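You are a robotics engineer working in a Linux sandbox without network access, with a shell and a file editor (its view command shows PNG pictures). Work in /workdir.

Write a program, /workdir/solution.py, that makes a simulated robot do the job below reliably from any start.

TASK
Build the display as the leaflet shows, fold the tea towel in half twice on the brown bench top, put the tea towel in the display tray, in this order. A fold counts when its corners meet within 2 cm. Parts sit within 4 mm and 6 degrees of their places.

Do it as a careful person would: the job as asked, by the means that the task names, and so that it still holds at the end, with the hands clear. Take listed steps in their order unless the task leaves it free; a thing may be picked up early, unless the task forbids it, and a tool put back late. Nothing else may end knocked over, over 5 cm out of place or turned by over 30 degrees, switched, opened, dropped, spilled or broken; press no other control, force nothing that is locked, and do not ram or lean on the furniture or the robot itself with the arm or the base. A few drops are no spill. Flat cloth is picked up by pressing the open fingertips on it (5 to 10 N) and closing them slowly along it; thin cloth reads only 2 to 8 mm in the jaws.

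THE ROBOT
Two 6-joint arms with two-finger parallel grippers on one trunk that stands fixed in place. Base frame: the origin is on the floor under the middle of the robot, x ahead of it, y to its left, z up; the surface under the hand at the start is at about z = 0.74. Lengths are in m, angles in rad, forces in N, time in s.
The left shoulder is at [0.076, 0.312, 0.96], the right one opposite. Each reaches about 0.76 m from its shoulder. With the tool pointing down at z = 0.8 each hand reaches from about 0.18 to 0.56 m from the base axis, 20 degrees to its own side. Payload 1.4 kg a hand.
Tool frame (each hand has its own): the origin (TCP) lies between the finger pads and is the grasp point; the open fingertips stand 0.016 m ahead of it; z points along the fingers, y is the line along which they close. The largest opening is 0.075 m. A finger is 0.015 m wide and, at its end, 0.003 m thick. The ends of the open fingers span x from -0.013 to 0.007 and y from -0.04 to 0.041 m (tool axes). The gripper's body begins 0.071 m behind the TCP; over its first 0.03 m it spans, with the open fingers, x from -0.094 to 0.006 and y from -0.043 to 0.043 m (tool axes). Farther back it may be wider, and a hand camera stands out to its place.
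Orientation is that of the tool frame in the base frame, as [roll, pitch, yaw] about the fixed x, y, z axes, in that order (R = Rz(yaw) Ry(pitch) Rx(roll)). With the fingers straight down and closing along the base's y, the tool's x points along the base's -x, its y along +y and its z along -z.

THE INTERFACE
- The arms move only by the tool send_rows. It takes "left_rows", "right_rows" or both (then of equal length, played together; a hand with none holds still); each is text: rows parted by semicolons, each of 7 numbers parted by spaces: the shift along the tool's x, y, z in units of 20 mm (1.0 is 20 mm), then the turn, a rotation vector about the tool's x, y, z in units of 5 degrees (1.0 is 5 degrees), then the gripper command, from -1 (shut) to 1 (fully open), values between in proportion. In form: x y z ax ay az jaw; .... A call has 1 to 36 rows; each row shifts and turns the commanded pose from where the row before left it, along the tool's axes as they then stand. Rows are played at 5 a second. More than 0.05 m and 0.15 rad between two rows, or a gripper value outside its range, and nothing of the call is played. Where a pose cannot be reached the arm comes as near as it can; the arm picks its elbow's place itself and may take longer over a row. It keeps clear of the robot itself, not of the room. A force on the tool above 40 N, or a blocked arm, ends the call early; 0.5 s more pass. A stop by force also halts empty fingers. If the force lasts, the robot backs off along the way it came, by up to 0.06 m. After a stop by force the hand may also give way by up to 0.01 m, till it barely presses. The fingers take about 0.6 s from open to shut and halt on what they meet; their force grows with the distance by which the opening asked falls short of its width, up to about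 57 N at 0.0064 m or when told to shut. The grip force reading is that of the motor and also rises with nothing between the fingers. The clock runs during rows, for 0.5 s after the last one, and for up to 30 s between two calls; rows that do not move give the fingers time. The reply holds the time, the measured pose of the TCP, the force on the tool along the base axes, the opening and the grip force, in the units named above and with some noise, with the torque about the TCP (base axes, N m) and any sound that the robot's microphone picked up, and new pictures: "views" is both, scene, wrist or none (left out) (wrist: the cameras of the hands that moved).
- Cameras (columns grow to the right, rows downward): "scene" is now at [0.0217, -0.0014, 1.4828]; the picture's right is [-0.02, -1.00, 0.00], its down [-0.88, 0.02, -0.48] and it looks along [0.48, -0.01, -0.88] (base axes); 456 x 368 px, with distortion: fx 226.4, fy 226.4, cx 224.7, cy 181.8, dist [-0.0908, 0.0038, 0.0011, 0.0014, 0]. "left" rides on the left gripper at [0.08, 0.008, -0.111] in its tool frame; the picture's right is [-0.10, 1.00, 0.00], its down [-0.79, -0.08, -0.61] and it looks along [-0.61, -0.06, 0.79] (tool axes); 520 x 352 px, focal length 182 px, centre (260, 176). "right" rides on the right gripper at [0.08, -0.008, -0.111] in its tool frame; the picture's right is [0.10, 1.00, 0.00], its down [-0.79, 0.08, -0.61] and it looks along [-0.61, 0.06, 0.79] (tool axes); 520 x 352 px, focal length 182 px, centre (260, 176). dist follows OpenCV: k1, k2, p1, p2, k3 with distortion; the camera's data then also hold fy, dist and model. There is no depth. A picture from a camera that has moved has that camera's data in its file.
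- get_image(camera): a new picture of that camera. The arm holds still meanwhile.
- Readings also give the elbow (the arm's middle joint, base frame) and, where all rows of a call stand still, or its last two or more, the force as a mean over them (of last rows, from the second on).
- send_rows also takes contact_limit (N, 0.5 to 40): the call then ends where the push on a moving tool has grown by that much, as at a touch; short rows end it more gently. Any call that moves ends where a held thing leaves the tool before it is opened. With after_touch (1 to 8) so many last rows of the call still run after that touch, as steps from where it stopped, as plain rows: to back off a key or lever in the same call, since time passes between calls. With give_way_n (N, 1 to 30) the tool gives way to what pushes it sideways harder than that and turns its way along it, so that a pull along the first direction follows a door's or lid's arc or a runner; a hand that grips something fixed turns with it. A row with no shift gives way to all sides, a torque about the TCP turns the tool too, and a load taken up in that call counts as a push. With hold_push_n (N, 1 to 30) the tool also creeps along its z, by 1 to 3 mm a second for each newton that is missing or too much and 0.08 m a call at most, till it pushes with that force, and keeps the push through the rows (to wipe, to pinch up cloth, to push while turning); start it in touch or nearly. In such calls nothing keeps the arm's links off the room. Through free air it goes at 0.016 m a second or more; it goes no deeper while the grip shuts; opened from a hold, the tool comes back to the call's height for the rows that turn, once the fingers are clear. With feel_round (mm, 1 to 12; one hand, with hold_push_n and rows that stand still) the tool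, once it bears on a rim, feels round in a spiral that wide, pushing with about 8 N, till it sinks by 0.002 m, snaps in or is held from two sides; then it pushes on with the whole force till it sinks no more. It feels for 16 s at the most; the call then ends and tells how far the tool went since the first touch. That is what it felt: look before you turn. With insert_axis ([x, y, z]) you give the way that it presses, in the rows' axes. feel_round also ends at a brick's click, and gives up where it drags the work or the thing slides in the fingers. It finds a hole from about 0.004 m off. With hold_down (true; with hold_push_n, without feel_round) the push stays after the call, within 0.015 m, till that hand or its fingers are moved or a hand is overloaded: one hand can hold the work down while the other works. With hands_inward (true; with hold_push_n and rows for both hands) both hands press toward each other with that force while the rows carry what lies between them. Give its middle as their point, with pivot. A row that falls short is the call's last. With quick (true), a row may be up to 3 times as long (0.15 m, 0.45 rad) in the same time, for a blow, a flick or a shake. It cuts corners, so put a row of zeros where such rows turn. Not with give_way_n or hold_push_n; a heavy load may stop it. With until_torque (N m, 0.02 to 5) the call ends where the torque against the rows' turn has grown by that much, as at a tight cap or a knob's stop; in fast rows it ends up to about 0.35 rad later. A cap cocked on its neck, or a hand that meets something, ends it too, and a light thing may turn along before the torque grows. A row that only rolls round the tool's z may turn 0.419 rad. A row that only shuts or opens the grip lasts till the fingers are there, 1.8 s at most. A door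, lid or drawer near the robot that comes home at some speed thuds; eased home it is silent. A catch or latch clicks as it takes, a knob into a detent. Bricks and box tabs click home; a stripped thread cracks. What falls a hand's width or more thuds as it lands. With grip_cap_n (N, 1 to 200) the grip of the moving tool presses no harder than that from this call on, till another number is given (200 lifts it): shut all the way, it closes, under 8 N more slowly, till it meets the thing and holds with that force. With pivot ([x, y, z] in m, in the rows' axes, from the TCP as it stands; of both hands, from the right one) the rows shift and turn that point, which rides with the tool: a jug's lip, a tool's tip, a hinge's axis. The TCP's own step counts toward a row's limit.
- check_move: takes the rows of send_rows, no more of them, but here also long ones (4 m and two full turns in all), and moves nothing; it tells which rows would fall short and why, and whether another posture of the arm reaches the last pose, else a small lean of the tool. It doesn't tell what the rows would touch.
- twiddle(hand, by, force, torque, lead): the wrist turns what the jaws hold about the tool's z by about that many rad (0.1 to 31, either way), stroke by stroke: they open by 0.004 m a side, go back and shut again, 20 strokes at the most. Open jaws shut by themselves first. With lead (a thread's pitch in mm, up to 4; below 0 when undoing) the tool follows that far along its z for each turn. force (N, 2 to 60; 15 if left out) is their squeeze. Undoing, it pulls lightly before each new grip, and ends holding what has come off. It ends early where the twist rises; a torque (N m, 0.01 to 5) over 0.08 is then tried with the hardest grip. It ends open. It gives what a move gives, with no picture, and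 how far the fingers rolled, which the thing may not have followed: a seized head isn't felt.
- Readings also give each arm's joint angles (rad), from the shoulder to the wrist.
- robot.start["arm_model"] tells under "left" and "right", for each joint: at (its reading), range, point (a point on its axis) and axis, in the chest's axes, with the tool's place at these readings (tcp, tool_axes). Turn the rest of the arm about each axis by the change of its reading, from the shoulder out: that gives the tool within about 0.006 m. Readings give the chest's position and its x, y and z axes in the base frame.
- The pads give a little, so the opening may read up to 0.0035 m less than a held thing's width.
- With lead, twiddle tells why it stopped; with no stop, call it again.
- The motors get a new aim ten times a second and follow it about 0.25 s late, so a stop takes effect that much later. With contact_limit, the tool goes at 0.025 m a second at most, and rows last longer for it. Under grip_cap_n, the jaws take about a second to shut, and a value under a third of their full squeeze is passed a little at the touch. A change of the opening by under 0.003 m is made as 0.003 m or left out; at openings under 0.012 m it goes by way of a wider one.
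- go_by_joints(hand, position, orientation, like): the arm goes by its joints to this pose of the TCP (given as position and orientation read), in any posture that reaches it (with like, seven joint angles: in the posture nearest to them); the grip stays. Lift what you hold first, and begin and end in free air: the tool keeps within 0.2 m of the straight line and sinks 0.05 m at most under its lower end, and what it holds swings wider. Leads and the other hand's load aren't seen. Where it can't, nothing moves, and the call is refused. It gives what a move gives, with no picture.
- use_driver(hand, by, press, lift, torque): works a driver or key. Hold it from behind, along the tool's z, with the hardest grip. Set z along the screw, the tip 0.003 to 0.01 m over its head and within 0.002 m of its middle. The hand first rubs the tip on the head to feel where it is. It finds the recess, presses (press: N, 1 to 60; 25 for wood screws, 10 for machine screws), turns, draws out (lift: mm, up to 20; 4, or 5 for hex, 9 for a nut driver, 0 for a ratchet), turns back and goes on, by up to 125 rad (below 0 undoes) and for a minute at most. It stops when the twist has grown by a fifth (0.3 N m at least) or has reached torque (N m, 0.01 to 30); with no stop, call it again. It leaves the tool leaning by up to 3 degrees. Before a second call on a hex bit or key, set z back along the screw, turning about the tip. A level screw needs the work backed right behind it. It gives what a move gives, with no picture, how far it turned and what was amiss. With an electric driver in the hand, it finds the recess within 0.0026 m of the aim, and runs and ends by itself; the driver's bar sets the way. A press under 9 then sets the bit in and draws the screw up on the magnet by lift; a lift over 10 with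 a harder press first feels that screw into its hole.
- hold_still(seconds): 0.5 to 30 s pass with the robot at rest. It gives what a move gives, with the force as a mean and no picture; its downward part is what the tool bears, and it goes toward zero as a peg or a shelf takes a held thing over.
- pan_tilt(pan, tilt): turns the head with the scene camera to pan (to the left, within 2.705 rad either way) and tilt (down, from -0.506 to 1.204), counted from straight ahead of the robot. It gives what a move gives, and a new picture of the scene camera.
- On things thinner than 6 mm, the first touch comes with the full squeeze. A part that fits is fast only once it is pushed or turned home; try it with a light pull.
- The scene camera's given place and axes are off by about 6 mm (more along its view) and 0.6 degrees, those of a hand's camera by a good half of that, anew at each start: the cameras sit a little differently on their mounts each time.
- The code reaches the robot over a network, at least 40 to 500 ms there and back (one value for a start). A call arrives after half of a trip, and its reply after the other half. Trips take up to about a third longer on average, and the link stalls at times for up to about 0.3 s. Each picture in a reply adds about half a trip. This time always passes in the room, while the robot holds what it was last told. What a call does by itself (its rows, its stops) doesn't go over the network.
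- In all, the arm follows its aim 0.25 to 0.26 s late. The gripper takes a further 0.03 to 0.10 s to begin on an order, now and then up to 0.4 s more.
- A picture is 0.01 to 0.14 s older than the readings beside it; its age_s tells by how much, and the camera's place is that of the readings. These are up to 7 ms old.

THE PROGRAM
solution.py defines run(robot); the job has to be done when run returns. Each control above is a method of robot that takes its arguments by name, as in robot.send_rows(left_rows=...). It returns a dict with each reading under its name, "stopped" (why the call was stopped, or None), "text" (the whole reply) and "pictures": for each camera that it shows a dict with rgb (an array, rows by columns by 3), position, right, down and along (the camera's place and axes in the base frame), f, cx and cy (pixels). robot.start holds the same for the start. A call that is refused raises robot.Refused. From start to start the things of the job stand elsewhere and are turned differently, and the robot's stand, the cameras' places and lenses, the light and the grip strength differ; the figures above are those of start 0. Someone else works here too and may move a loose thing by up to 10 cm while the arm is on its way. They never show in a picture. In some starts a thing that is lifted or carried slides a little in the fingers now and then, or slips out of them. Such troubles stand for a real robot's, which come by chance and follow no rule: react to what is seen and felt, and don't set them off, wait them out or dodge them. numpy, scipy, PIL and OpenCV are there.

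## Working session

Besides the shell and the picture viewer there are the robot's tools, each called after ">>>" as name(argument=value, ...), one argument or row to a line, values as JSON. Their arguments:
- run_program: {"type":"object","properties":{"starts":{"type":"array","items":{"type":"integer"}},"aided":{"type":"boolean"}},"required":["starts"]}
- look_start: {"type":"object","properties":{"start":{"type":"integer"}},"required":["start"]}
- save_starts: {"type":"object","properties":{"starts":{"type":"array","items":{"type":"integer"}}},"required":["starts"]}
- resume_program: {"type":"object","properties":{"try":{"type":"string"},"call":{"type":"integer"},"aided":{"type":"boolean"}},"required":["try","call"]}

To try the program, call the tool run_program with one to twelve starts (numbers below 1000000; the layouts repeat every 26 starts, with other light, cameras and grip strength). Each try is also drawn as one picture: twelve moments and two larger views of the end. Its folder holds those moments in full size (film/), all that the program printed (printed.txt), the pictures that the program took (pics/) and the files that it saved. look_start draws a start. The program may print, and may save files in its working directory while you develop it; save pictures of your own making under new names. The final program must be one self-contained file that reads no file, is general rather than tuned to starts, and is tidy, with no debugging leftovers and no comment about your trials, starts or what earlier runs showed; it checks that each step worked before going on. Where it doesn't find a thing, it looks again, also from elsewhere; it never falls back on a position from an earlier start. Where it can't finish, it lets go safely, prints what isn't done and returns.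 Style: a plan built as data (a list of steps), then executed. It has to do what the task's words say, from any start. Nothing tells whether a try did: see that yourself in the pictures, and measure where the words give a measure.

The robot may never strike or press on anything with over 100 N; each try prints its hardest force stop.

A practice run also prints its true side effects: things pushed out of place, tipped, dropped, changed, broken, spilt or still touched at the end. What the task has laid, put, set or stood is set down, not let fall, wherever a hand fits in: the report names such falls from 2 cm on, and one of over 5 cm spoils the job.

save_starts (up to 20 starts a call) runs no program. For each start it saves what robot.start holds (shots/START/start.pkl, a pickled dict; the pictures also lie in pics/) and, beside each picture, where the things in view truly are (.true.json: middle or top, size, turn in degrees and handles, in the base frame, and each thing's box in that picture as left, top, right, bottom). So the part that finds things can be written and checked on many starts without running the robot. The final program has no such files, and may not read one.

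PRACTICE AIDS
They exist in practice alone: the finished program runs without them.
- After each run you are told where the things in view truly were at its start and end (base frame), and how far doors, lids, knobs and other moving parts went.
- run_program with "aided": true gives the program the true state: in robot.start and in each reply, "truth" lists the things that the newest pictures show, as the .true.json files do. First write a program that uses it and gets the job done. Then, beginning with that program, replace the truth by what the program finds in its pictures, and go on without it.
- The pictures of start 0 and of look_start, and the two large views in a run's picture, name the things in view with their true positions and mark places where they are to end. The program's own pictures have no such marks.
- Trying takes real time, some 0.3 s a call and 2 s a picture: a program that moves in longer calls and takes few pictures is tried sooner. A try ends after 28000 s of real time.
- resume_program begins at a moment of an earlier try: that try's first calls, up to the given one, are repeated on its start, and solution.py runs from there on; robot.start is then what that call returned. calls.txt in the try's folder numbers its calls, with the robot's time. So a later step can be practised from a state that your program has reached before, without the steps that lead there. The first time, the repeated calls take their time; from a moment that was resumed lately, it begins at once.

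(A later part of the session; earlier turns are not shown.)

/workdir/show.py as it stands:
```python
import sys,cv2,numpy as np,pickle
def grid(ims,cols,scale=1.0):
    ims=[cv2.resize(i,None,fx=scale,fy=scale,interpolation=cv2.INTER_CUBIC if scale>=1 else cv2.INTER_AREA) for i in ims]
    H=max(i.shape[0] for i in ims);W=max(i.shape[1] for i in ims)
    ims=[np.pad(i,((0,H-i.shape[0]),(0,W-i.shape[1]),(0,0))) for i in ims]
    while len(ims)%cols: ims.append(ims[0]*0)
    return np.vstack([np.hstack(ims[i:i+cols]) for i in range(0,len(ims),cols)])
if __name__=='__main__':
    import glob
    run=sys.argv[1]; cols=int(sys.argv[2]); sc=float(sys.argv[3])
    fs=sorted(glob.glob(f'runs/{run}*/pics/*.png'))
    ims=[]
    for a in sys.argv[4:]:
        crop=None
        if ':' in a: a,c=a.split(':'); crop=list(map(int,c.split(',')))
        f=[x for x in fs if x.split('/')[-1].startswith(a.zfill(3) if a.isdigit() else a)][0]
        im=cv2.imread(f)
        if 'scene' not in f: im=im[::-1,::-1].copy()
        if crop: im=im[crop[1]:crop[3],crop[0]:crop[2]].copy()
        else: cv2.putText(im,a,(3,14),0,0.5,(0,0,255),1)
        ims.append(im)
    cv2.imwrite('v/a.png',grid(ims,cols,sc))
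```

```bash
cd /workdir && cat src/o_towel.py && cat src/z_main.py
```

```text
TIPS = np.array([0, 0, 0.017])
TILTS = (0, -0.2, 0.15, -0.4, 0.3, 0.45, 0.58, 0.68, 0.75)
TOWEL = (0.461, 0.317)
TRAY_MIDDLE, TRAY_FLOOR, TRAY_GAP, NEAREST_TRAY = -0.015, 0.005, 0.03, 0.268
DRAG_FORCE, SHUT_PACE, RELEASE_WIDTH = 5.0, 0.006, 0.024
# For the first and the second fold: how far the hands lean (rad) at the end of the laying, and during it.
FOLD_LEANS = (((0.3, 0.6),), ((0.85, 1.1), (0.6, 0.85), (0.6, 0.6), (0.3, 0.6)))
SWEEPS = (0.125, 0.095, 0.065)


def touch_pose(along, heading, tilt):
    """A tool pose with the fingertips on the y axis of a frame on the bench."""
    return pose([0, along, 0.001 + 0.005 * abs(np.sin(tilt))], tool_axes(heading, tilt)) @ pose(-TIPS)


def footprint(T, size, height=0.01):
    return [(box(*size, 0, height), T)]


def shutting(opening):
    return [*np.arange(opening - SHUT_PACE, 0.012, -SHUT_PACE), 0.0, 0.0]


def strip_shifts(before, after, closed):
    """How far along x the cloth has moved between two strips, outside either finger, as the jaws closed so far."""
    inward, shifts = np.arange(-8, closed / 0.0005 + 1, dtype=int), []
    for span, steps in ((np.arange(70, 145), inward), (np.arange(256, 331), -inward)):
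        misses = [np.nanvar(after[:, span] - before[:, span - k]) for k in steps]
        shifts.append(steps[np.nanargmin(misses)] * 0.0005)
    return np.array(shifts)


def carry_legs(start, goal, lift, landing, lean):
    """A gripped line's way, leg by leg: up from the start, through the landing's (x, y, z, lean), down to the goal."""
    stops = [(start, 0.008), (shifted(start, UP * 0.03), 0.014), (start @ pose(UP * lift, ry(landing[0][3])), 0.02),
             *((goal @ pose(stop[:3], ry(stop[3])), 0.012) for stop in landing),
             (goal @ pose(UP * (0.004 + 0.02 * abs(lean)), ry(lean)), 0)]
    return [line(A, B, stride, 0.08) for (A, stride), (B, _) in zip(stops, stops[1:])]


class Span:
    """A line across the towel, at whose ends the hands work. Its frame has y along the line and x toward the robot.
    For either end of y, `insets` tells how far inside the towel the fingertips stand."""

    opening, heading, loose, head, toes = 0.0, np.pi / 2, 0, 0.0, np.zeros(1)

    def __init__(self, T, width, inset):
        self.T, self.width, self.insets = T, width, dict.fromkeys((1, -1), inset)

    @property
    def ends(self):
        """For each end, how far out the fingertips go and how they are best tilted."""
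        return {end: (self.width / 2 - inset - 0.004, 0.45 * (end == self.loose)) for end, inset in self.insets.items()}

    def hand(self, S, G, width):
        """The pose of a hand that works at G, with the line at S."""
        return S @ G

    def hands(self, touches, width=0.0):
        return {side: self.hand(self.T, G, width) for side, G in touches.items()}


class Crease(Span):
    """The line along which the towel is to be folded. It lies a little askew, as the cloth shears when it is lifted.
    At the loose end of the second one, on the right, the fingertips stand on the very margin, to catch both plies."""

    opening, pull, parting = 0.052, 0.002, OPENING
    toes = np.array([-0.5, 0.5]) * opening

    def __init__(self, towel, stripes, doubled):
        turn = min((rz(0), rz(np.pi)), key=lambda turn: (towel.T[:3, :3] @ turn)[0, 0])
        self.depth, self.stripes, self.loose, self.slack = TOWEL[doubled] / 2, stripes @ turn[:2, :2], doubled, 0.0
        super().__init__(towel.T @ pose(R=turn) @ pose([self.depth - towel.size[0] / 2, 0, 0]), towel.size[1], 0.014)
        self.least_grip = dict.fromkeys(SIDE, 0.0015)
        if doubled:
            self.insets = {1: 0.012, -1: 0.02}
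            self.force, self.tension, self.skew, self.shift = (11.0, 8.0), 0.0, 0.038, 0.0
        else:
            self.force, self.tension, self.skew, self.shift = (8.0, 8.0), 0.008, -0.0105, 0.0007

    def hand(self, S, G, width):
        """Only the hand at the loose end leans far."""
        return S @ pose(R=ry(min(0, 0.6 + np.arcsin(S[2, 0])) * (G[1, 3] * self.loose < 0))) @ G

    def align(self, world, sights):
        """Moves onto the towel's middle line, along which a stripe has its edge. A sight is a view and a y."""
        seen = [(y, world.stripe(view, self.T @ pose([0, y, 0]))) for view, y in sights]
        ys, marks = np.array([pair for pair in seen if pair[1] is not None]).reshape(-1, 2).T
        if len(ys) > 1:
            marks = np.unwrap(marks - self.stripes[0] * STRIPE / 2 - self.skew * ys - self.shift, period=CHECK)
            marks -= CHECK * round(marks.mean() / CHECK)
            slope, shift = np.polyfit(ys, marks, 1)
            self.T, self.slack = self.T @ pose([shift, 0, 0], rz(-slope)), -shift


class Fold:
    """Lifting the towel by a crease and laying it down behind a goal. Its ends sweep over the bench as they land."""

    def __init__(self, crease, goal, lean, swing, sweep):
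        self.crease, self.goal, self.lean, self.swing, self.sweep = crease, goal, lean, swing, sweep
        self.slant = 0.13 * crease.loose

    @property
    def ground(self):
        """The part of the bench that the cloth passes over as it is laid."""
        length = self.crease.depth + self.sweep - 0.02
        middle = (0.01 - length / 2) * np.array([1, self.slant, 0])
        return footprint(self.goal @ pose(middle, rz(self.slant)), (length, self.crease.width), 0.15)

    @property
    def result(self):
        depth = self.crease.depth
        return Outline(self.goal @ pose([-depth / 2, 0, 0], rz(-np.pi / 2)), (self.crease.width, depth))

    def legs(self):
        tail = self.crease.depth - self.crease.opening / 2
        lift, back = tail + 0.04, -tail - self.sweep
        way = [(back, lift), (back, tail + 0.018), (0.025 - tail, tail - 0.015), (-0.03, 0.05)]
        landing = [(x, x * self.slant, z, self.swing) for x, z in way]
        return carry_legs(self.crease.T, self.goal, lift, landing, self.lean)


class Stow(Span):
    """Lifting both ends of the folded towel's last crease just over the tray's far wall, and drawing it in. `head` is
    how much cloth lies on the robot's side of the fingers."""

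    heading, head, force, pull, lift = np.pi, 0.018, 10.0, 0.007, 0.062
    opening = parting = 0.048

    def __init__(self, towel, tray, lean, misses):
        self.lean, self.ahead = lean, towel.size[1] / 2 - self.head
        super().__init__(towel.T @ pose([0, self.ahead, 0], rz(np.pi / 2)), towel.size[0], 0.038)
        self.insets[1] += 0.004 * min(misses, 2)
        self.least_grip = {"left": 0.0015, "right": 0.0015 if misses else 0.0023}
        self.goal = tray @ pose([self.ahead - 0.004, TRAY_MIDDLE, TRAY_FLOOR])

    def hand(self, S, G, width):
        """The inner finger holds the plies down while the outer one pushes their ends up against it."""
        tips, end = apply(G, TIPS), np.sign(G[1, 3])
        roll = np.arcsin(0.001 / max(width, 0.0067))
        return S @ pose(tips, rx(-end * roll)) @ pose(Y_AXIS * end * width / 2 - tips) @ G

    def align(self, world, sights):
        """Moves to where the towel's near side is seen. A sight is a view and a y."""
        edges = [world.cloth_edge(view, self.T @ pose([0, y, 0.002], rz(-np.pi / 2)), 0.03, self.head)
                 for view, y in sights]
        if min(map(len, edges)) > 4:
            marks = [np.median(apply(inv(self.T), edge)[:, 0]) - self.head for edge in edges]
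            slope, shift = np.polyfit([y for _, y in sights], marks, 1)
            self.T = self.T @ pose([shift, 0, 0], rz(-slope))

    def legs(self):
        wall, over = -0.116 - self.ahead, self.lift - TRAY_FLOOR
        landing = [(wall, 0, over, 0.3 * self.lean), (wall + 0.04, 0, over, 0.4 * self.lean),
                   (-0.02, 0, 0.022, self.lean)]
        return carry_legs(self.T, self.goal, self.lift, landing, self.lean)


class Folder(Builder):
    """Folds the towel by lifting it along its middle and laying it down to one side."""

    folds, stow_misses, smooth, cloth_held = 0, 0, False, False

    def view_towel(self):
        for side in SIDE:
            self.park(side)
        view = self.world.picture("scene")
        if not self.world.find_towel(view):
            raise Trouble("the towel is not to be seen")
        if not self.folds:
            self.world.read_stripes(view)
        return view

    def hand_clear(self, side, T, width):
        """Whether a hand that works on the towel keeps off the other things."""
        return (self.fits(side, T, self.others(self.world.tray) + BEAM, 0.012, 0, width=width)
                and self.fits(side, T, self.world.tray.solids + BENCH, 0.003, 0, width=width / 3))

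    def hand_choices(self, side, span, end, frames, headings):
        """The ways in which a hand can work at one end of a span, each with its merit and the poses that it takes."""
        arm, (out, best) = self.arm[side], span.ends[end]
        for heading, tilt in product(headings, [tilt for tilt in TILTS if not best or abs(tilt - best) < 0.16]):
            G = touch_pose(end * out, -end * heading, tilt)
            first, last = span.hand(frames[0], G, span.opening), span.hand(frames[-1], G, span.opening / 2)
            poses = [shifted(first, UP * 0.05), drawn_back(last, 0.05), first] + [span.hand(S, G, 0.0) for S in frames]
            if (all(clearance(hand_solids(side, T, 0.0), BEAM, 0.012) >= 0.012 * self.care for T in poses[:-7:-1])
                    and all(arm.ease(T) > 0.08 * self.care for T in poses)):
                yield min(0.3, *map(arm.ease, poses)) - (0.4 + 2 * best) * abs(tilt - best), G, poses

    def touches(self, span, frames, headings=None):
        """Where on a span the hands best work, so that they can follow it through these frames; or None."""
        way, choices = np.sign(frames[0][1, 1] + frames[-1][1, 1]), {}
        widths = [span.opening] * 3 + [span.opening / 3] * len(frames)
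        for side, s in SIDE.items():
            choices[side] = list(self.hand_choices(side, span, -s * way, frames, headings or [span.heading]))
            if not choices[side]:
                return None

        @cache
        def clear(side, k):
            return all(self.hand_clear(side, T, w) for T, w in zip(choices[side][k][2], widths))

        pairs = product(*map(enumerate, choices.values()))
        for (i, left), (j, right) in sorted(pairs, key=lambda pair: -pair[0][1][0] - pair[1][1][0]):
            arms = ([arm.solids(arm.solve(T), w) for arm, T in zip(self.arm.values(), pair)]
                    for *pair, w in zip(left[2], right[2], widths))
            apart = all(clearance(*pair) > 0.012 + 0.008 * self.care for pair in arms)
            if apart and clear("left", i) and clear("right", j):
                return {"left": left[1], "right": right[1]}
        return None

    def plan_carry(self, span, legs):
        return self.touches(span, [span.T] + [S for leg in legs for S in leg[::-3][::-1]])

    def best_of(self, options, what):
        """The first of the options, in order of cost, for which a way is found."""
        options = sorted(options, key=lambda option: option[0])
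        for self.care in (1.0, 0.4):
            for _, plan, *arguments in options:
                found = plan(*arguments)
                if found:
                    return (*arguments, found)
        raise Trouble(f"no way to {what}")

    def hover(self, span, touches):
        self.rig.set_jaws(dict.fromkeys(SIDE, span.opening))
        for side, T in span.hands(touches, span.opening).items():
            self.go(side, shifted(T, UP * 0.05))
        if self.world.towel_moved(self.world.picture("scene")):
            raise Trouble("the towel is not where it was")

    def edge_miss(self, view, span, G, height=0.002):
        """How far along a span the fingertips at G have to go to stand rightly inside the towel's edge."""
        end = np.sign(G[1, 3])
        frame = span.T @ pose([-span.head, 0, height], rz(np.pi * (end < 0)))
        out, inset = end * apply(G, FINGERTIP * (1, 0, 1))[1], span.insets[end]
        x, y, _ = apply(inv(frame), self.world.cloth_edge(view, frame, 0.055, out + inset)).T
        if len(x) < 10:
            return 0.0
        edge = np.polyval(np.polyfit(x, y, 2), (span.toes + span.head) * end).min()
        stripe = self.world.stripe(view, frame @ pose([0, edge - 0.025, -0.002], rz(-np.pi / 2)), CHECK / 2)
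        if end == span.loose and stripe is not None:
            margin = 0.025 + stripe - STRIPE / 2
            inset = max(0.003, margin - 0.004)
        return end * max(edge - inset - out, -0.03)

    def aim(self, span, touches, align=True):
        """Moves a span onto what the hands' cameras show of the towel, and the hands to its ends."""
        views = {side: self.world.picture(side) for side in SIDE}
        if align:
            span.align(self.world, [(views[side], apply(G, TIPS)[1] * 0.85) for side, G in touches.items()])
        for side, G in touches.items():
            touches[side] = shifted(G, Y_AXIS * self.edge_miss(views[side], span, G))

    def find_margin(self, crease, touches):
        """Presses the fingertips on the towel, and sets those at its loose end anew till they stand on the margin."""
        for _ in range(3):
            self.bear_down({side: [T] * 3 for side, T in crease.hands(touches).items()}, crease.force)
            G = inv(crease.T) @ self.arm["right"].tool
            miss = self.edge_miss(self.world.picture("right"), crease, G, apply(G, FINGERTIP * (1, 0, 1))[2] - 0.001)
            if abs(miss) < 0.0025:
                return
            self.rig.follow({"right": [shifted(crease.T @ touches["right"], UP * z) for z in (0.004, 0.012)]},
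                            free=False)
            touches["right"] = shifted(touches["right"], Y_AXIS * miss)
            self.come_down({"right": crease.T @ touches["right"]})

    def come_down(self, poses):
        above = {side: shifted(T, UP * 0.015) for side, T in poses.items()}
        self.rig.follow({side: line(self.arm[side].tool, T, 0.012) for side, T in above.items()})
        self.rig.settle(above, 0.001, 3)
        self.rig.follow({side: [shifted(T, UP * z) for z in (0.01, 0.006, 0.003)] for side, T in poses.items()},
                        free=False)

    def bear_down(self, paths, force, ramp=3, **options):
        """Moves the hands through poses while their fingertips press down; the force grows over `ramp` poses."""
        push = dict(zip(SIDE, np.ones(2) * force))
        aims = {side: [self.arm[side].pressing(T, apply(T, TIPS), -UP * push[side] * min(1, (k + 1) / ramp))
                       for k, T in enumerate(poses)] for side, poses in paths.items()}
        return self.rig.track(aims, free=False, **options)

    def shut_to(self, span, touches, width):
        """Narrows the jaws while the fingertips bear on the towel."""
        paths = {side: [T] * 2 for side, T in span.hands(touches, width).items()}
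        for _ in range(3):
            if self.bear_down(paths, span.force, 1, jaws=dict.fromkeys(SIDE, [jaw_for(width)])):
< truncated lines 289-331 >
...t again."""
        self.smooth = False
        self.cloth_held = all(self.arm[side].width >= least for side, least in span.least_grip.items())
        if not self.cloth_held:
            self.rig.set_jaws(dict.fromkeys(SIDE, span.opening), 6)
            self.lift_off()
        return self.cloth_held

    def carry(self, span, touches, legs):
        """Takes the pinched towel along its legs, a little taut, lets go of it and draws the hands back."""
        grips = {side: shifted(G, Y_AXIS * span.pull * np.sign(G[1, 3])) for side, G in touches.items()}
        for leg in legs:
            self.rig.follow({side: [span.hand(S, G, 0.0) for S in leg] for side, G in grips.items()}, free=False)
        widths = RELEASE_WIDTH * np.array([0.25, 0.5, 0.75, 1, 1, 1])
        self.rig.follow({side: [span.hand(legs[-1][-1], G, width) for width in widths] for side, G in grips.items()},
                        jaws=dict.fromkeys(SIDE, list(map(jaw_for, widths))), free=False)
        self.cloth_held = False
        self.lift_off(jaws=dict.fromkeys(SIDE, np.linspace(jaw_for(RELEASE_WIDTH), jaw_for(span.parting), 8)))

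    def find_crease(self):
        """The crease of the towel as it lies. A pleat makes the flat towel look short, so that its middle is taken to
        be where the hands have left it."""
        left_at, view = self.world.towel, self.view_towel()
        towel = self.world.towel
        x, y, _ = apply(inv(left_at.T), towel.middle)
        if not self.folds and abs(x) < 0.06 and abs(y) < 0.03 and towel.middle[0] < left_at.middle[0] - 0.01:
            towel.T = shifted(towel.T, -x * left_at.T[:3, 0])
        crease = Crease(towel, self.world.stripes, self.folds)
        crease.align(self.world, [(view, y) for y in np.linspace(-1, 1, 5) * (crease.width / 2 - 0.035)])
        return crease

    def plan_fold(self, fold):
        return clearance(fold.ground, self.others()) >= 0.02 * self.care and self.plan_carry(fold.crease, fold.legs())

    def fold_options(self, crease):
        near, farther = max(0.27, self.world.front + 0.03), np.arange(6 if self.folds else 3) * 0.03
        for dx, y, yaw, (lean, swing), sweep in product(farther, (0, -0.04, 0.04, -0.08, 0.08), (0, -0.25, 0.25),
                                                        FOLD_LEANS[self.folds], SWEEPS):
            cost = dx + 2 * abs(y) + 0.5 * abs(yaw) - (lean + swing) / 2 - 6 * sweep
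            yield cost, self.plan_fold, Fold(crease, pose([near + dx, y, BENCH_Z], rz(np.pi + yaw)), lean, swing, sweep)

    def fold(self):
        """Doubles the towel across the side that points more nearly away from the robot."""
        crease = self.find_crease()
        for _ in range(3):
            if not self.smooth or crease.slack > 0.0045:
                self.smooth_towel(crease)
                crease = self.find_crease()
        self.best_of([(0, self.touches, crease, [crease.T])], "pinch the towel")
        fold, touches = self.best_of(self.fold_options(crease), "fold the towel")
        self.hover(crease, touches)
        self.aim(crease, touches)
        self.come_down(crease.hands(touches))
        if crease.loose:
            self.find_margin(crease, touches)
        self.pinch(crease, touches)
        if not self.caught(crease):
            raise Trouble("the fingers have not caught the towel")
        self.carry(crease, touches, fold.legs())
        self.world.towel, self.folds, self.smooth = fold.result, self.folds + 1, True
        self.world.stripes = crease.stripes @ rz(-np.pi / 2)[:2, :2]

    def check_fold(self):
        self.view_towel()
        size = np.array([TOWEL[2 - self.folds] / self.folds, TOWEL[self.folds - 1] / 2])
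        if np.abs(self.world.towel.size - size).max() > 0.04:
            raise Trouble("the towel's halves do not lie on each other")

    def plan_turn(self, goal, spot):
        towel, across = self.world.towel, pose(R=rz(heading_of(spot) - np.pi / 2))
        outlines = [thing.corners for thing in self.world.things if thing.known and not thing.parent]
        path = slide_path(towel.T, goal, Outline(pose(), towel.size).corners, outlines, 0.015 * self.care)
        if any(T[0, 3] - abs(T[0, :2] @ spot) <= self.world.front + 0.02 for T in path):
            return None
        span, frames = Span(towel.T @ across, 2 * np.hypot(*spot), -0.004), [T @ across for T in path]
        touches = self.touches(span, frames[:1] + frames[::-4][::-1], list(np.radians(np.arange(0, 360, 45))))
        return touches and (span, touches, frames, Outline(path[-1], towel.size))

    def turn_towel(self, spot, way=None):
        """Slides the towel round under fingertips at a spot and the opposite one, till its long side points this way
        (degrees). The blue end of the flat towel goes to the near side, so that the light one comes to lie on top."""
        self.view_towel()
        towel, front = self.world.towel, self.world.front
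        options, (a, b) = [], spot
        way = 180 * (self.world.stripes[0] > 0) if way is None else way
        xs = max(0.33, front + towel.size[0] / 2 - 0.08) + np.arange(6) * 0.025
        for yaw, x, y, less in product((-18, 0, 18), xs, np.arange(-2, 3) * 0.04, (0, 0.025)):
            goal = pose([x, y, BENCH_Z], rz(np.radians(way + yaw)))
            overhang = max(0, front - Outline(goal, towel.size).corners[:, 0].min())
            half = blend(towel.T, goal, 0.5)
            spot = max(((a - less, b), (less - a, b)), key=lambda spot: abs(half[1, :2] @ spot))
            cost = 2 * overhang + np.dot(gap(towel.T, goal), (0.5, 0.05)) + 0.001 * abs(yaw) + 2 * abs(y)
            options.append((cost + 4 * max(0, x - 0.43) + 3 * less, self.plan_turn, goal, spot))
        self.slide_towel(*self.best_of(options, "turn the towel")[-1])

    def slide_towel(self, span, touches, path, result):
        self.hover(span, touches)
        self.draw_along(path, touches)
        self.world.towel = result

    def draw_along(self, path, touches):
        """Draws the cloth along under the fingertips."""
        self.come_down({side: path[0] @ G for side, G in touches.items()})
        frames = path[:1] * 2 + path + path[-1:]
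        self.bear_down({side: [T @ G for T in frames] for side, G in touches.items()}, DRAG_FORCE)
        self.lift_off()

    def plan_smoothing(self, crease, start, length):
        span = Span(crease.T @ pose([start, 0, 0]), crease.width, 0.015 if self.folds else 0.007)
        last, front = span.T @ pose([length, 0, 0]), self.world.front
        if (apply(crease.T, [crease.depth + length, 0, 0])[0] <= front - 0.1
                or any(apply(last, [0, end * out, 0])[0] <= front + 0.015 for end, (out, _) in span.ends.items())):
            return None
        touches = self.touches(span, [span.T, last])
        return touches and (span, touches)

    def smooth_towel(self, crease):
        """Draws the towel along by both its sides, so that these lie taut where they are to be pinched."""
        towel = self.world.towel
        options = [(-length - 0.1 * way, self.plan_smoothing, crease, way * 0.06, way * length)
                   for way in (1, -1) for length in (0.04, 0.024)]
        *_, length, (span, touches) = self.best_of(options, "smooth the towel")
        self.hover(span, touches)
        self.aim(span, touches, False)
        self.draw_along([span.T @ pose([x, 0, 0]) for x in np.linspace(0, length, 7)], touches)
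        self.world.towel, self.smooth = Outline(shifted(towel.T, span.T[:3, 0] * length), towel.size), True

    def stow_options(self):
        return [(-lean, self.plan_stow, Stow(self.world.towel, self.world.tray.T, lean, self.stow_misses))
                for lean in (-0.2, -0.35, -0.5, -0.65)]

    def plan_stow(self, stow):
        return self.plan_carry(stow, stow.legs())

    def tray_before(self, towel):
        """The tray's pose with its far wall along the folded towel's crease, and the display at the right."""
        reach = towel.size[1] / 2 + TRAY.corners[:, 0].max()
        between = np.clip(towel.middle[0] - reach - NEAREST_TRAY, 0.015, TRAY_GAP)
        return towel.T @ pose(R=rz(np.pi / 2)) @ pose([reach + between, -TRAY_MIDDLE, 0])

    def plan_room(self, goal):
        """The slide of the folded towel to a place from which it could be stowed, or None."""
        world = self.world
        before = world.tray.local, world.towel
        world.towel = Outline(goal, world.towel.size)
        world.tray.local = self.tray_before(world.towel)
        standing = [s for thing in (world.leaflet, world.block) for s in thing.solids]
        found = (clearance(world.tray.solids + footprint(goal, world.towel.size), standing) > 0.015 * self.care
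                 and any(plan(stow) for _, plan, stow in self.stow_options()))
        world.tray.local, world.towel = before
        return found and self.plan_turn(goal, (0.075, 0.01))

    def push_towel_back(self):
        """Slides the folded towel away from the robot, to make room for the tray in front of it."""
        self.view_towel()
        front, behind = self.world.front, TRAY.corners[:, 0].max() + TRAY_GAP + self.world.towel.size[1] / 2
        options = [(abs(x - max(0.33, front + 0.11)) + abs(y) / 2, self.plan_room,
                    pose([x + behind, y, BENCH_Z], rz(np.pi / 2)))
                   for x, y in product(np.arange(0.245, 0.38, 0.012), (0, -0.04, 0.04, 0.08)) if x > front + 0.04]
        self.slide_towel(*self.best_of(options, "make room for the tray")[-1])

    def set_tray_aside(self):
        x, y = max(0.36, self.world.front + 0.18), self.world.towel.corners[:, 1].min() - 0.27
        self.move_tray(pose([x, y, BENCH_Z], rz(-np.pi / 2)))

    def fetch_tray(self):
        self.view_towel()
        self.move_tray(self.tray_before(self.world.towel))

    def stow_towel(self):
        """Takes the folded towel by the ends of its crease and draws it over the tray's wall."""
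        world = self.world
        self.view_towel()
        self.locate(world.tray)
        stow, touches = self.best_of(self.stow_options(), "lay the towel in the tray")
        self.hover(stow, touches)
        self.aim(stow, touches)
        self.come_down(stow.hands(touches, stow.opening))
        self.gather(stow, touches)
        if not self.caught(stow):
            self.stow_misses += 1
            raise Trouble("the fingers have not caught all plies")
        self.carry(stow, touches, stow.legs())
        world.towel = None

    def check_stow(self):
        """Makes sure that the towel's blue is seen in the tray, and not behind it."""
        world = self.world
        for side in SIDE:
            self.park(side)
        self.locate(world.tray)
        view = world.picture("scene")
        inside, behind = (world.blue_share(view, Outline(world.tray.T @ pose([x, TRAY_MIDDLE, TRAY_FLOOR]), size))
                          for x, size in ((0, (0.16, 0.23)), (-0.158, (0.05, 0.3))))
        if inside < 0.2 or behind > 0.1:
            raise Trouble("the towel has not come to lie in the tray")

    def clear_tray(self):
        """Slides the tray off the robot's beam, if the display has come near to that."""
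        world = self.world
        if clearance(world.sign.solids, BEAM) < 0.012:
            self.move_tray(shifted(world.tray.T, X_AXIS * 0.05))


ATTEMPTS = 5


def make_plan(job):
    world = job.world
    tray, sign = world.tray, world.sign
    holes = [Socket(tray, (x, RAIL_Y, RAIL_Z), POST_DEPTH) for x in (HOLE_X, -HOLE_X)]
    return [
        ("calibrate the hand cameras", job.calibrate_cameras),
        ("find the things", job.survey),
        ("calibrate the left arm", job.calibrate_arm, "left"),
        ("calibrate the right arm", job.calibrate_arm, "right"),
        ("set the tray up for building", job.set_tray_up),
        ("fit the label", job.fit, world.label, Socket(tray, (0, RAIL_Y, RAIL_Z), LABEL_DEPTH)),
        ("fit the first post", job.fit, world.posts[0], holes[0]),
        ("fit the second post", job.fit, world.posts[1], holes[1]),
        ("fit the sign", job.fit, sign, Socket(tray, SIGN_SEAT + UP * SIGN_DEPTH, SIGN_DEPTH)),
        ("fit the hoop", job.fit, world.hoop, Socket(sign, (0, 0, 0.05), HOOP_DEPTH)),
        ("set the display straight", job.true_up, True),
        ("slide the tray aside", job.set_tray_aside),
        ("turn the towel", job.turn_towel, (0.11, 0.11)),
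        ("fold the towel once", job.fold),
        ("check the first fold", job.check_fold),
        ("turn the doubled towel", job.turn_towel, (0.11, 0.06), 0),
        ("fold the towel again", job.fold),
        ("check the second fold", job.check_fold),
        ("push the folded towel back", job.push_towel_back),
        ("fetch the tray", job.fetch_tray),
        ("lay the towel in the tray", job.stow_towel),
        ("check the towel in the tray", job.check_stow),
        ("set the tray clear of the robot", job.clear_tray),
        ("check the display", job.true_up),
        ("take the hands away", job.recover),
    ]


class Job(Folder):
    """The whole job, and the ways out of trouble."""

    def recover(self):
        """Lets go of the towel, frees the empty hands from whatever they touch and takes them out of the way."""
        if self.cloth_held:
            self.cloth_held = False
            self.rig.follow({side: line(arm.tool, shifted(arm.tool, UP * min(0, BENCH_Z + 0.05 - arm.tool[2, 3])), 0.01)
                             for side, arm in self.arm.items()}, free=False)
            self.rig.set_jaws(dict.fromkeys(SIDE, 0.04), 4)
        for side, arm in self.arm.items():
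            for thing in self.held(side):
                if arm.width < 0.002:
                    thing.lose()
            if not self.held(side) and self.room(side, arm.q, self.obstacles(side)) < 0.015:
                self.let_go(side, min(OPENING, arm.width + 0.02))
        for side in SIDE:
            if not self.held(side):
                self.park(side)
        self.look("scene", self.world.things)

    def give_up(self):
        """Puts down what the hands still hold."""
        for side in SIDE:
            for thing in self.held(side):
                self.put_down(side, thing)
        self.recover()


def carry_out(job, entry):
    """Tries a step a few times. Returns whether it worked."""
    name, action, *arguments = entry
    for attempt in range(ATTEMPTS):
        try:
            if attempt:
                job.recover()
            job.care = 1.0
            action(*arguments)
            return True
        except Exception as trouble:
            print(f"Trouble when trying to {name}: {trouble}")
    return False


def run(robot):
    job = Job(World(robot))
    plan = make_plan(job)
    for count, entry in enumerate(plan):
        if not carry_out(job, entry):
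            carry_out(job, ("let go safely", job.give_up))
            print("Not done:", "; ".join(name for name, *_ in plan[count:]))
            return
    print("The job is done.")
```

```bash
cd /workdir && sed -n 283,335p src/o_towel.py; cat meas.py; ls -t *.py | head -30; ls runs | sed 's/_.*//' | uniq -c | tail -15; cat mk.py
```

```text
    def shut_to(self, span, touches, width):
        """Narrows the jaws while the fingertips bear on the towel."""
        paths = {side: [T] * 2 for side, T in span.hands(touches, width).items()}
        for _ in range(3):
            if self.bear_down(paths, span.force, 1, jaws=dict.fromkeys(SIDE, [jaw_for(width)])):
                return

    def lift_off(self, **options):
        self.rig.follow({side: line(arm.tool, drawn_back(arm.tool, 0.06), 0.01) for side, arm in self.arm.items()},
                        free=False, **options)

    def strip(self, side, crease):
        """What a hand's camera shows of the cloth along the line of its fingertips."""
        tips = apply(inv(crease.T) @ self.arm[side].tool, FINGERTIP * (1, 0, 1))
        T = crease.T @ pose([*tips[:2], 0.002], rx(np.pi * (tips[1] > 0)))
        return self.world.cloth_strip(self.world.picture(side), T)

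    def pinch(self, crease, touches):
        """Presses the open fingertips on the towel and shuts them step by step. A hand rolls toward a finger that
        slips."""
        self.bear_down({side: [T] * 4 for side, T in crease.hands(touches).items()}, crease.force)
        strips, rolls = {side: self.strip(side, crease) for side in SIDE}, np.zeros(2)
        for width in shutting(crease.opening):
            self.shut_to(crease, {side: pose(Y_AXIS * crease.tension * np.sign(G[1, 3]), ry(roll)) @ G
                                  for (side, G), roll in zip(touches.items(), rolls)}, width)
            if width > 0.033:
                shifts = [strip_shifts(strip, self.strip(side, crease), crease.opening - width)
                          for side, strip in strips.items()]
                rolls = np.clip(10 * np.sum(shifts, 1), -0.07, 0.07)

    def gather(self, stow, touches):
        """Shuts the jaws step by step on both ends of the folded towel, keeping the inner fingers in their places."""
        self.bear_down({side: [T] * 4 for side, T in stow.hands(touches, stow.opening).items()}, stow.force)
        ends = np.sign([G[1, 3] for G in touches.values()])

        def drift():
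            misses = [inv(stow.T) @ arm.tool - stow.hand(pose(), touches[side], arm.width)
                      for side, arm in self.arm.items()]
            return ends * [apply(miss, TIPS)[1] for miss in misses]

        start, leads = drift(), np.zeros(2)
        for width in shutting(stow.opening):
            self.shut_to(stow, {side: shifted(G, Y_AXIS * lead)
                                for (side, G), lead in zip(touches.items(), leads * ends)}, width)
            leads = np.clip(leads - 0.8 * (drift() - start + 0.001), -0.02, 0.01)

    def caught(self, span):
        """Whether both hands hold enough cloth. If not, they let go of it again."""
        self.smooth = False
        self.cloth_held = all(self.arm[side].width >= least for side, least in span.least_grip.items())
        if not self.cloth_held:
            self.rig.set_jaws(dict.fromkeys(SIDE, span.opening), 6)
import sys,re,numpy as np,itertools
data={
1014:[[0.401,-0.093,0.746],[0.396,-0.092,0.756],[0.387,-0.105,0.749],[0.407,-0.095,0.748]],
1015:[[0.467,-0.139,0.746],[0.454,-0.127,0.757],[0.453,-0.132,0.749],[0.461,-0.134,0.748]],
1017:[[0.359,-0.121,0.746],[0.369,-0.113,0.756],[0.366,-0.115,0.748],[0.371,-0.115,0.746]],
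1019:[[0.434,-0.097,0.746],[0.423,-0.097,0.756],[0.427,-0.097,0.749],[0.427,-0.092,0.748]],
1021:[[0.393,-0.095,0.746],[0.391,-0.096,0.756],[0.398,-0.097,0.748],[0.397,-0.094,0.747]],
1022:[[0.343,-0.101,0.746],[0.343,-0.107,0.755],[0.36,-0.103,0.746],[0.342,-0.097,0.748]],
1026:[[0.393,-0.111,0.746],[0.386,-0.109,0.755],[0.398,-0.105,0.748],[0.397,-0.107,0.747]],
1033:[[0.386,-0.119,0.746],[0.375,-0.106,0.754],[0.396,-0.1,0.748],[0.376,-0.112,0.748]],
1034:[[0.357,-0.126,0.746],[0.347,-0.151,0.754],[0.348,-0.156,0.748],[0.357,-0.142,0.747]],
1036:[[0.343,-0.105,0.746],[0.324,-0.12,0.756],[0.322,-0.132,0.746],[0.347,-0.106,0.748]],
1037:[[0.42,-0.092,0.746],[0.403,-0.089,0.755],[0.429,-0.077,0.749],[0.425,-0.094,0.748]]}
def show(data):
  for k,c in data.items():
    c=np.array(c)*1000
    P=list(itertools.combinations(range(4),2))
    print(k,'3D %.1f'%max(np.linalg.norm(c[i]-c[j]) for i,j in P),'2D %.1f'%max(np.linalg.norm((c[i]-c[j])[:2]) for i,j in P),'centre %.1f'%np.linalg.norm(c-c.mean(0),axis=1).max(),' '.join('%d%d:%d,%d'%(i,j,*(c[j]-c[i])[:2].round()) for i,j in P))
if __name__=='__main__': show(data)
solution.py
ends.py
meas.py
t124.py
t123.py
lint.py
t122.py
t30.py
st.py
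mkb.py
t121.py
t120.py
t119.py
t118.py
t117.py
t116.py
t115.py
t114.py
t113.py
t112.py
t111.py
t110.py
t109.py
t108.py
t107.py
t106.py
t105.py
lib.py
t104.py
t103.py
     12 051
     12 052
     12 053
      1 054
     12 055
     12 056
     12 057
     12 058
     12 059
     12 060
     12 061
     12 062
     12 063
     12 064
     12 065
import sys,glob
src=''.join(open(f).read() for f in sorted(glob.glob('/workdir/src/*.py')))
if sys.argv[1:]==['final']: out=src
else:
    cfg=eval('dict(%s)'%' '.join(sys.argv[1:]))
    out=src+'\nCONFIG=%r\n'%cfg+open('/workdir/exp/harness.py').read()+(open('/workdir/exp/%s.py'%cfg['exp']).read() if 'exp' in cfg else '')
compile(out,'s','exec');open('/workdir/solution.py','w').write(out)
```

```bash
cd /workdir && cat ends.py; cat exp/harness.py | head -120; ls exp; python3 meas.py; python3 ends.py 065
```

```text
import cv2,glob,re,sys,numpy as np
from show import grid
ims=[];ims2=[]
for d in sorted(glob.glob(f'runs/{sys.argv[1]}_start*')):
    s=d.split('start')[1]
    P=sorted(glob.glob(d+'/pics/*.png'),key=lambda p:int(re.search(r'/(\d+)_[a-z]+\.png',p).group(1)))
    cams=[re.search(r'_([a-z]+)\.png',p).group(1) for p in P];ns=[int(re.search(r'/(\d+)_[a-z]+\.png',p).group(1)) for p in P]
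    ks=[i for i in range(len(P)-3) if cams[i:i+4]==['scene','left','right','scene'] and ns[i+3]-ns[i+2]>18 and ns[i+2]-ns[i]==2]
    if ks:
        k=ks[-1];im=cv2.imread(P[k+2])[::-1,::-1][90:290,60:360];im=cv2.resize(im,None,fx=1.7,fy=1.7,interpolation=cv2.INTER_CUBIC);cv2.putText(im,'%s %s'%(s,P[k+2].split('/')[-1]),(3,14),0,0.55,(0,0,255),2);ims.append(im)
    im=cv2.imread(sorted(glob.glob(d+'/film/11*'))[0]);h,w=im.shape[:2]
    im=cv2.resize(im[int(.25*h):int(.8*h),int(.3*w):int(.72*w)],None,fx=1.8,fy=1.8,interpolation=cv2.INTER_CUBIC);cv2.putText(im,s,(3,14),0,0.55,(0,0,255),2);ims2.append(im)
cv2.imwrite('v/a.png',grid(ims,4,1));cv2.imwrite('v/b.png',grid(ims2,4,1))


# ---- development harness ----
import time,pickle,os,re,glob,traceback
np.set_printoptions(precision=3, suppress=True, linewidth=190)
NAME={'tray':'display tray','post block':'post block','sign':'dark green sign','label':'cream label block','hoop':'little woven hoop','first post':'sign post','second post':'sign post'}
class Spy:
    def __init__(s,robot,n): s.robot,s.n,s.start,s.Refused,s.pending,s.truth,s.t,s.log=robot,n,robot.start,robot.Refused,None,None,0,[]
    def flush(s):
        if s.pending:
            v,n,cam=s.pending;s.pending=None;w=DEV['job'].world
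            s.log.append(dict(n=n,cam=cam,rgb=v.rgb.astype(np.uint8),T=v.T,f=v.f,centre=v.centre,dist=v.dist,truth=s.truth,notes=DEV['notes'],towel=w.towel and w.towel.corners,
                things={t.name:t.T for t in w.things if t.known},tools={h:(a.tool,a.width) for h,a in w.arm.items()},extra=DEV.pop('extra',None)))
            DEV['notes']=[]
    def __getattr__(s,name):
        def call(**k):
            s.flush();r=getattr(s.robot,name)(**k);s.n+=1;s.t=r.get('time_s',s.t);s.truth=r.get('truth',s.truth)
            if r.get('stopped') and 'held' not in str(r['stopped']): print(' [%d %s]'%(s.n,'left' if 'held' in str(r['stopped']) else re.sub(r'stopped in |the force on the tool passed its limit at |\(the readings.*','',str(r['stopped']))[:60]),end='')
            open('texts.txt','a').write('%d %s %s\n'%(s.n,name,' | '.join(l for l in r.get('text','').split('\n') if not re.match(r'(left|right)_(pos|ori|ft|joint|elbow|finger)|chest|head',l))))
            return r
        return call
DEV=dict(notes=[])
def dev_names():
    out={k:v for k,v in globals().items() if isinstance(v,(type,Shape))}
    out['spy']=DEV['spy'];return out
def dev_save():
    names={id(v):k for k,v in dev_names().items()}
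    class P(pickle.Pickler):
        def persistent_id(s,o): return names.get(id(o))
    with open('state_%d.pkl'%DEV['spy'].n,'wb') as f: P(f).dump((DEV['job'],DEV['step']))
def dev_load(path):
    names=dev_names()
    class U(pickle.Unpickler):
        def persistent_load(s,k): return names[k]
    return U(open(path,'rb')).load()
def dev_wrap(cls,name,before=None,after=None):
    f=getattr(cls,name)
    def g(*a,**k):
        if before: before(*a)
        r=f(*a,**k)
        if after: after(r,*a)
        return r
    setattr(cls,name,g)
def dev_err(thing):
    c=[t for t in DEV['spy'].truth or [] if t['name']==NAME.get(thing.name) and 'centre' in t]
    if not c: return ''
    t=min(c,key=lambda t:np.linalg.norm(thing.middle-t['centre']))
    return '%s yaw %.0f tilt %.0f/%s'%(((thing.middle-t['centre'])*1000).round().astype(int),(np.degrees(heading_of(thing.T[:3,0]))-t['yaw']+90)%180-90,np.degrees(np.arccos(min(1,thing.T[2,2]))),t.get('tilt'))
def _pic(v,w,*a): DEV['spy'].pending=(v,DEV['spy'].n,a[0] if isinstance(a[0],str) else 'scene')
dev_wrap(World,'picture',after=_pic);dev_wrap(World,'turn_head',after=_pic)
def _match(r,m,*a): DEV.setdefault('m',[]).append('q%.2f s%.2f n%d'%(m.quality,m.score,m.count))
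dev_wrap(Match,'__init__',after=_match)
def _see(r,w,v,t):
    if r is not None: DEV['notes'].append('%s %s %s u%.0f %s'%(t.name,r,'|'.join(DEV.get('m',[])[-2:]),getattr(w.belief,'surprise',0),dev_err(t)))
    DEV['m']=[]
dev_wrap(World,'see',after=_see)
def _trace(r,w,*a): DEV['extra']=[w.towel.corners]+list(w.towel.seen)
dev_wrap(World,'trace_towel',after=_trace)
def _reach(r,e,T):
    if not DEV.setdefault('at',[]) or np.abs(DEV['at'][-1]-r).max()>1e-6: DEV['at'].append(r)
dev_wrap(Entry,'reached',after=_reach)
def _slide(r,*a):
    if CONFIG.get('verbose',1) or not r: print('  ',DEV['spy'].n,r,' '.join('%.0f,%.0f,%.1f'%tuple(o) for o in DEV['at']))
    DEV['at']=[]
dev_wrap(Job,'slide_in',after=_slide)
def _learn(a):
    d=np.degrees(a.aim-a.q)
    if np.abs(d).max()>3.5 and DEV.get('said',0)<2: print(' [%d %s lead %d]'%(DEV['spy'].n,a.side,np.abs(d).max()),end='');DEV['said']=DEV.get('said',0)+1
dev_wrap(Arm,'learn',before=_learn)
def _act(name):
    def f(job,*a):
        if CONFIG.get('verbose',1): print(' %d %.0fs %s'%(DEV['spy'].n,DEV['spy'].t,name),*[x if isinstance(x,str) else x.name for x in a if isinstance(x,(str,Thing))])
        dev_save()
    return f
for _n in CONFIG.get('acts','pick set_down hand_over insert drag_tray').split(): dev_wrap(Job,_n,before=_act(_n))
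def run(robot):
    res=CONFIG.get('resume');spy=DEV['spy']=Spy(robot,0);t0=time.time()
    if res and robot.start['time_s']>0:
        start=re.findall(r'start(\d+)',os.getcwd())[0];c=[]
        for d in [d for r in res.split() for d in glob.glob('/workdir/runs/%s*_start%s'%(r,start))]:
            at={int(l.split()[0]):float(l.split()[1]) for l in open(d+'/calls.txt') if l[0].isdigit()}
            c+=[(abs(at.get(n,1e9)-robot.start['time_s']),n,f) for f in glob.glob(d+'/state_*.pkl') for n in [int(f.split('_')[-1][:-4])]]
        _,spy.n,f=min(c);job,first=dev_load(f);print('from',f[14:],'%.1f'%_)
    else: job,first=Job(World(spy)),0
    DEV['job']=job;first=CONFIG.get('first',first)
    try:
        if 'experiment' in globals(): DEV['step']=first;return experiment(job)
        plan=make_plan(job)
        for k,step_ in list(enumerate(plan))[first:CONFIG.get('last',99)+1]:
            if k in CONFIG.get('skip',()): continue
            DEV['step']=k;dev_save()
            if CONFIG.get('verbose',1)>1: print('%d %.0fs == %d %s'%(spy.n,spy.t,k,step_[0]))
            if not carry_out(job,step_): break
            DEV['step']=k+1;dev_save()
    except Exception as e: print(spy.n,repr(e),'<',' < '.join('%s:%d'%(f.name,f.lineno) for f in traceback.extract_tb(e.__traceback__)[::-1][:6]))
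    finally:
        spy.flush();pickle.dump(spy.log,open('log.pkl','wb'));print('calls',spy.n,'sim %.0fs real %.0fs cpu %.0fs'%(spy.t,time.time()-t0,time.process_time()))
cal.py
cal3.py
cloth1.py
dev.py
dev2.py
e1.py
e2.py
e3.py
e4.py
e5.py
e6.py
e7.py
e8.py
full.py
harness.py
ins.py
ins2.py
ins3.py
ins4.py
ins5.py
ins6.py
stiff.py
under.py
1014 3D 22.4 2D 22.4 centre 13.9 01:-5,1 02:-14,-12 03:6,-2 12:-9,-13 13:11,-3 23:20,10
1015 3D 20.8 2D 17.7 centre 11.0 01:-13,12 02:-14,7 03:-6,5 12:-1,-5 13:7,-7 23:8,-2
1017 3D 16.2 2D 13.4 centre 9.3 01:10,8 02:7,6 03:12,6 12:-3,-2 13:2,-2 23:5,0
1019 3D 14.9 2D 11.0 centre 7.9 01:-11,0 02:-7,0 03:-7,5 12:4,0 13:4,5 23:0,5
1021 3D 11.0 2D 7.1 centre 7.7 01:-2,-1 02:5,-2 03:4,1 12:7,-1 13:6,2 23:-1,3
1022 3D 19.6 2D 19.0 centre 13.3 01:0,-6 02:17,-2 03:-1,4 12:17,4 13:-1,10 23:-18,6
1026 3D 14.5 2D 12.6 centre 9.7 01:-7,2 02:5,6 03:4,4 12:12,4 13:11,2 23:-1,-2
1033 3D 23.3 2D 23.3 centre 15.8 01:-11,13 02:10,19 03:-10,7 12:21,6 13:1,-6 23:-20,-12
1034 3D 31.4 2D 31.3 centre 18.6 01:-10,-25 02:-9,-30 03:0,-16 12:1,-5 13:10,9 23:9,14
1036 3D 36.1 2D 36.1 centre 20.4 01:-19,-15 02:-21,-27 03:4,-1 12:-2,-12 13:23,14 23:25,26
1037 3D 29.3 2D 28.6 centre 17.2 01:-17,3 02:9,15 03:5,-2 12:26,12 13:22,-5 23:-4,-17
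```

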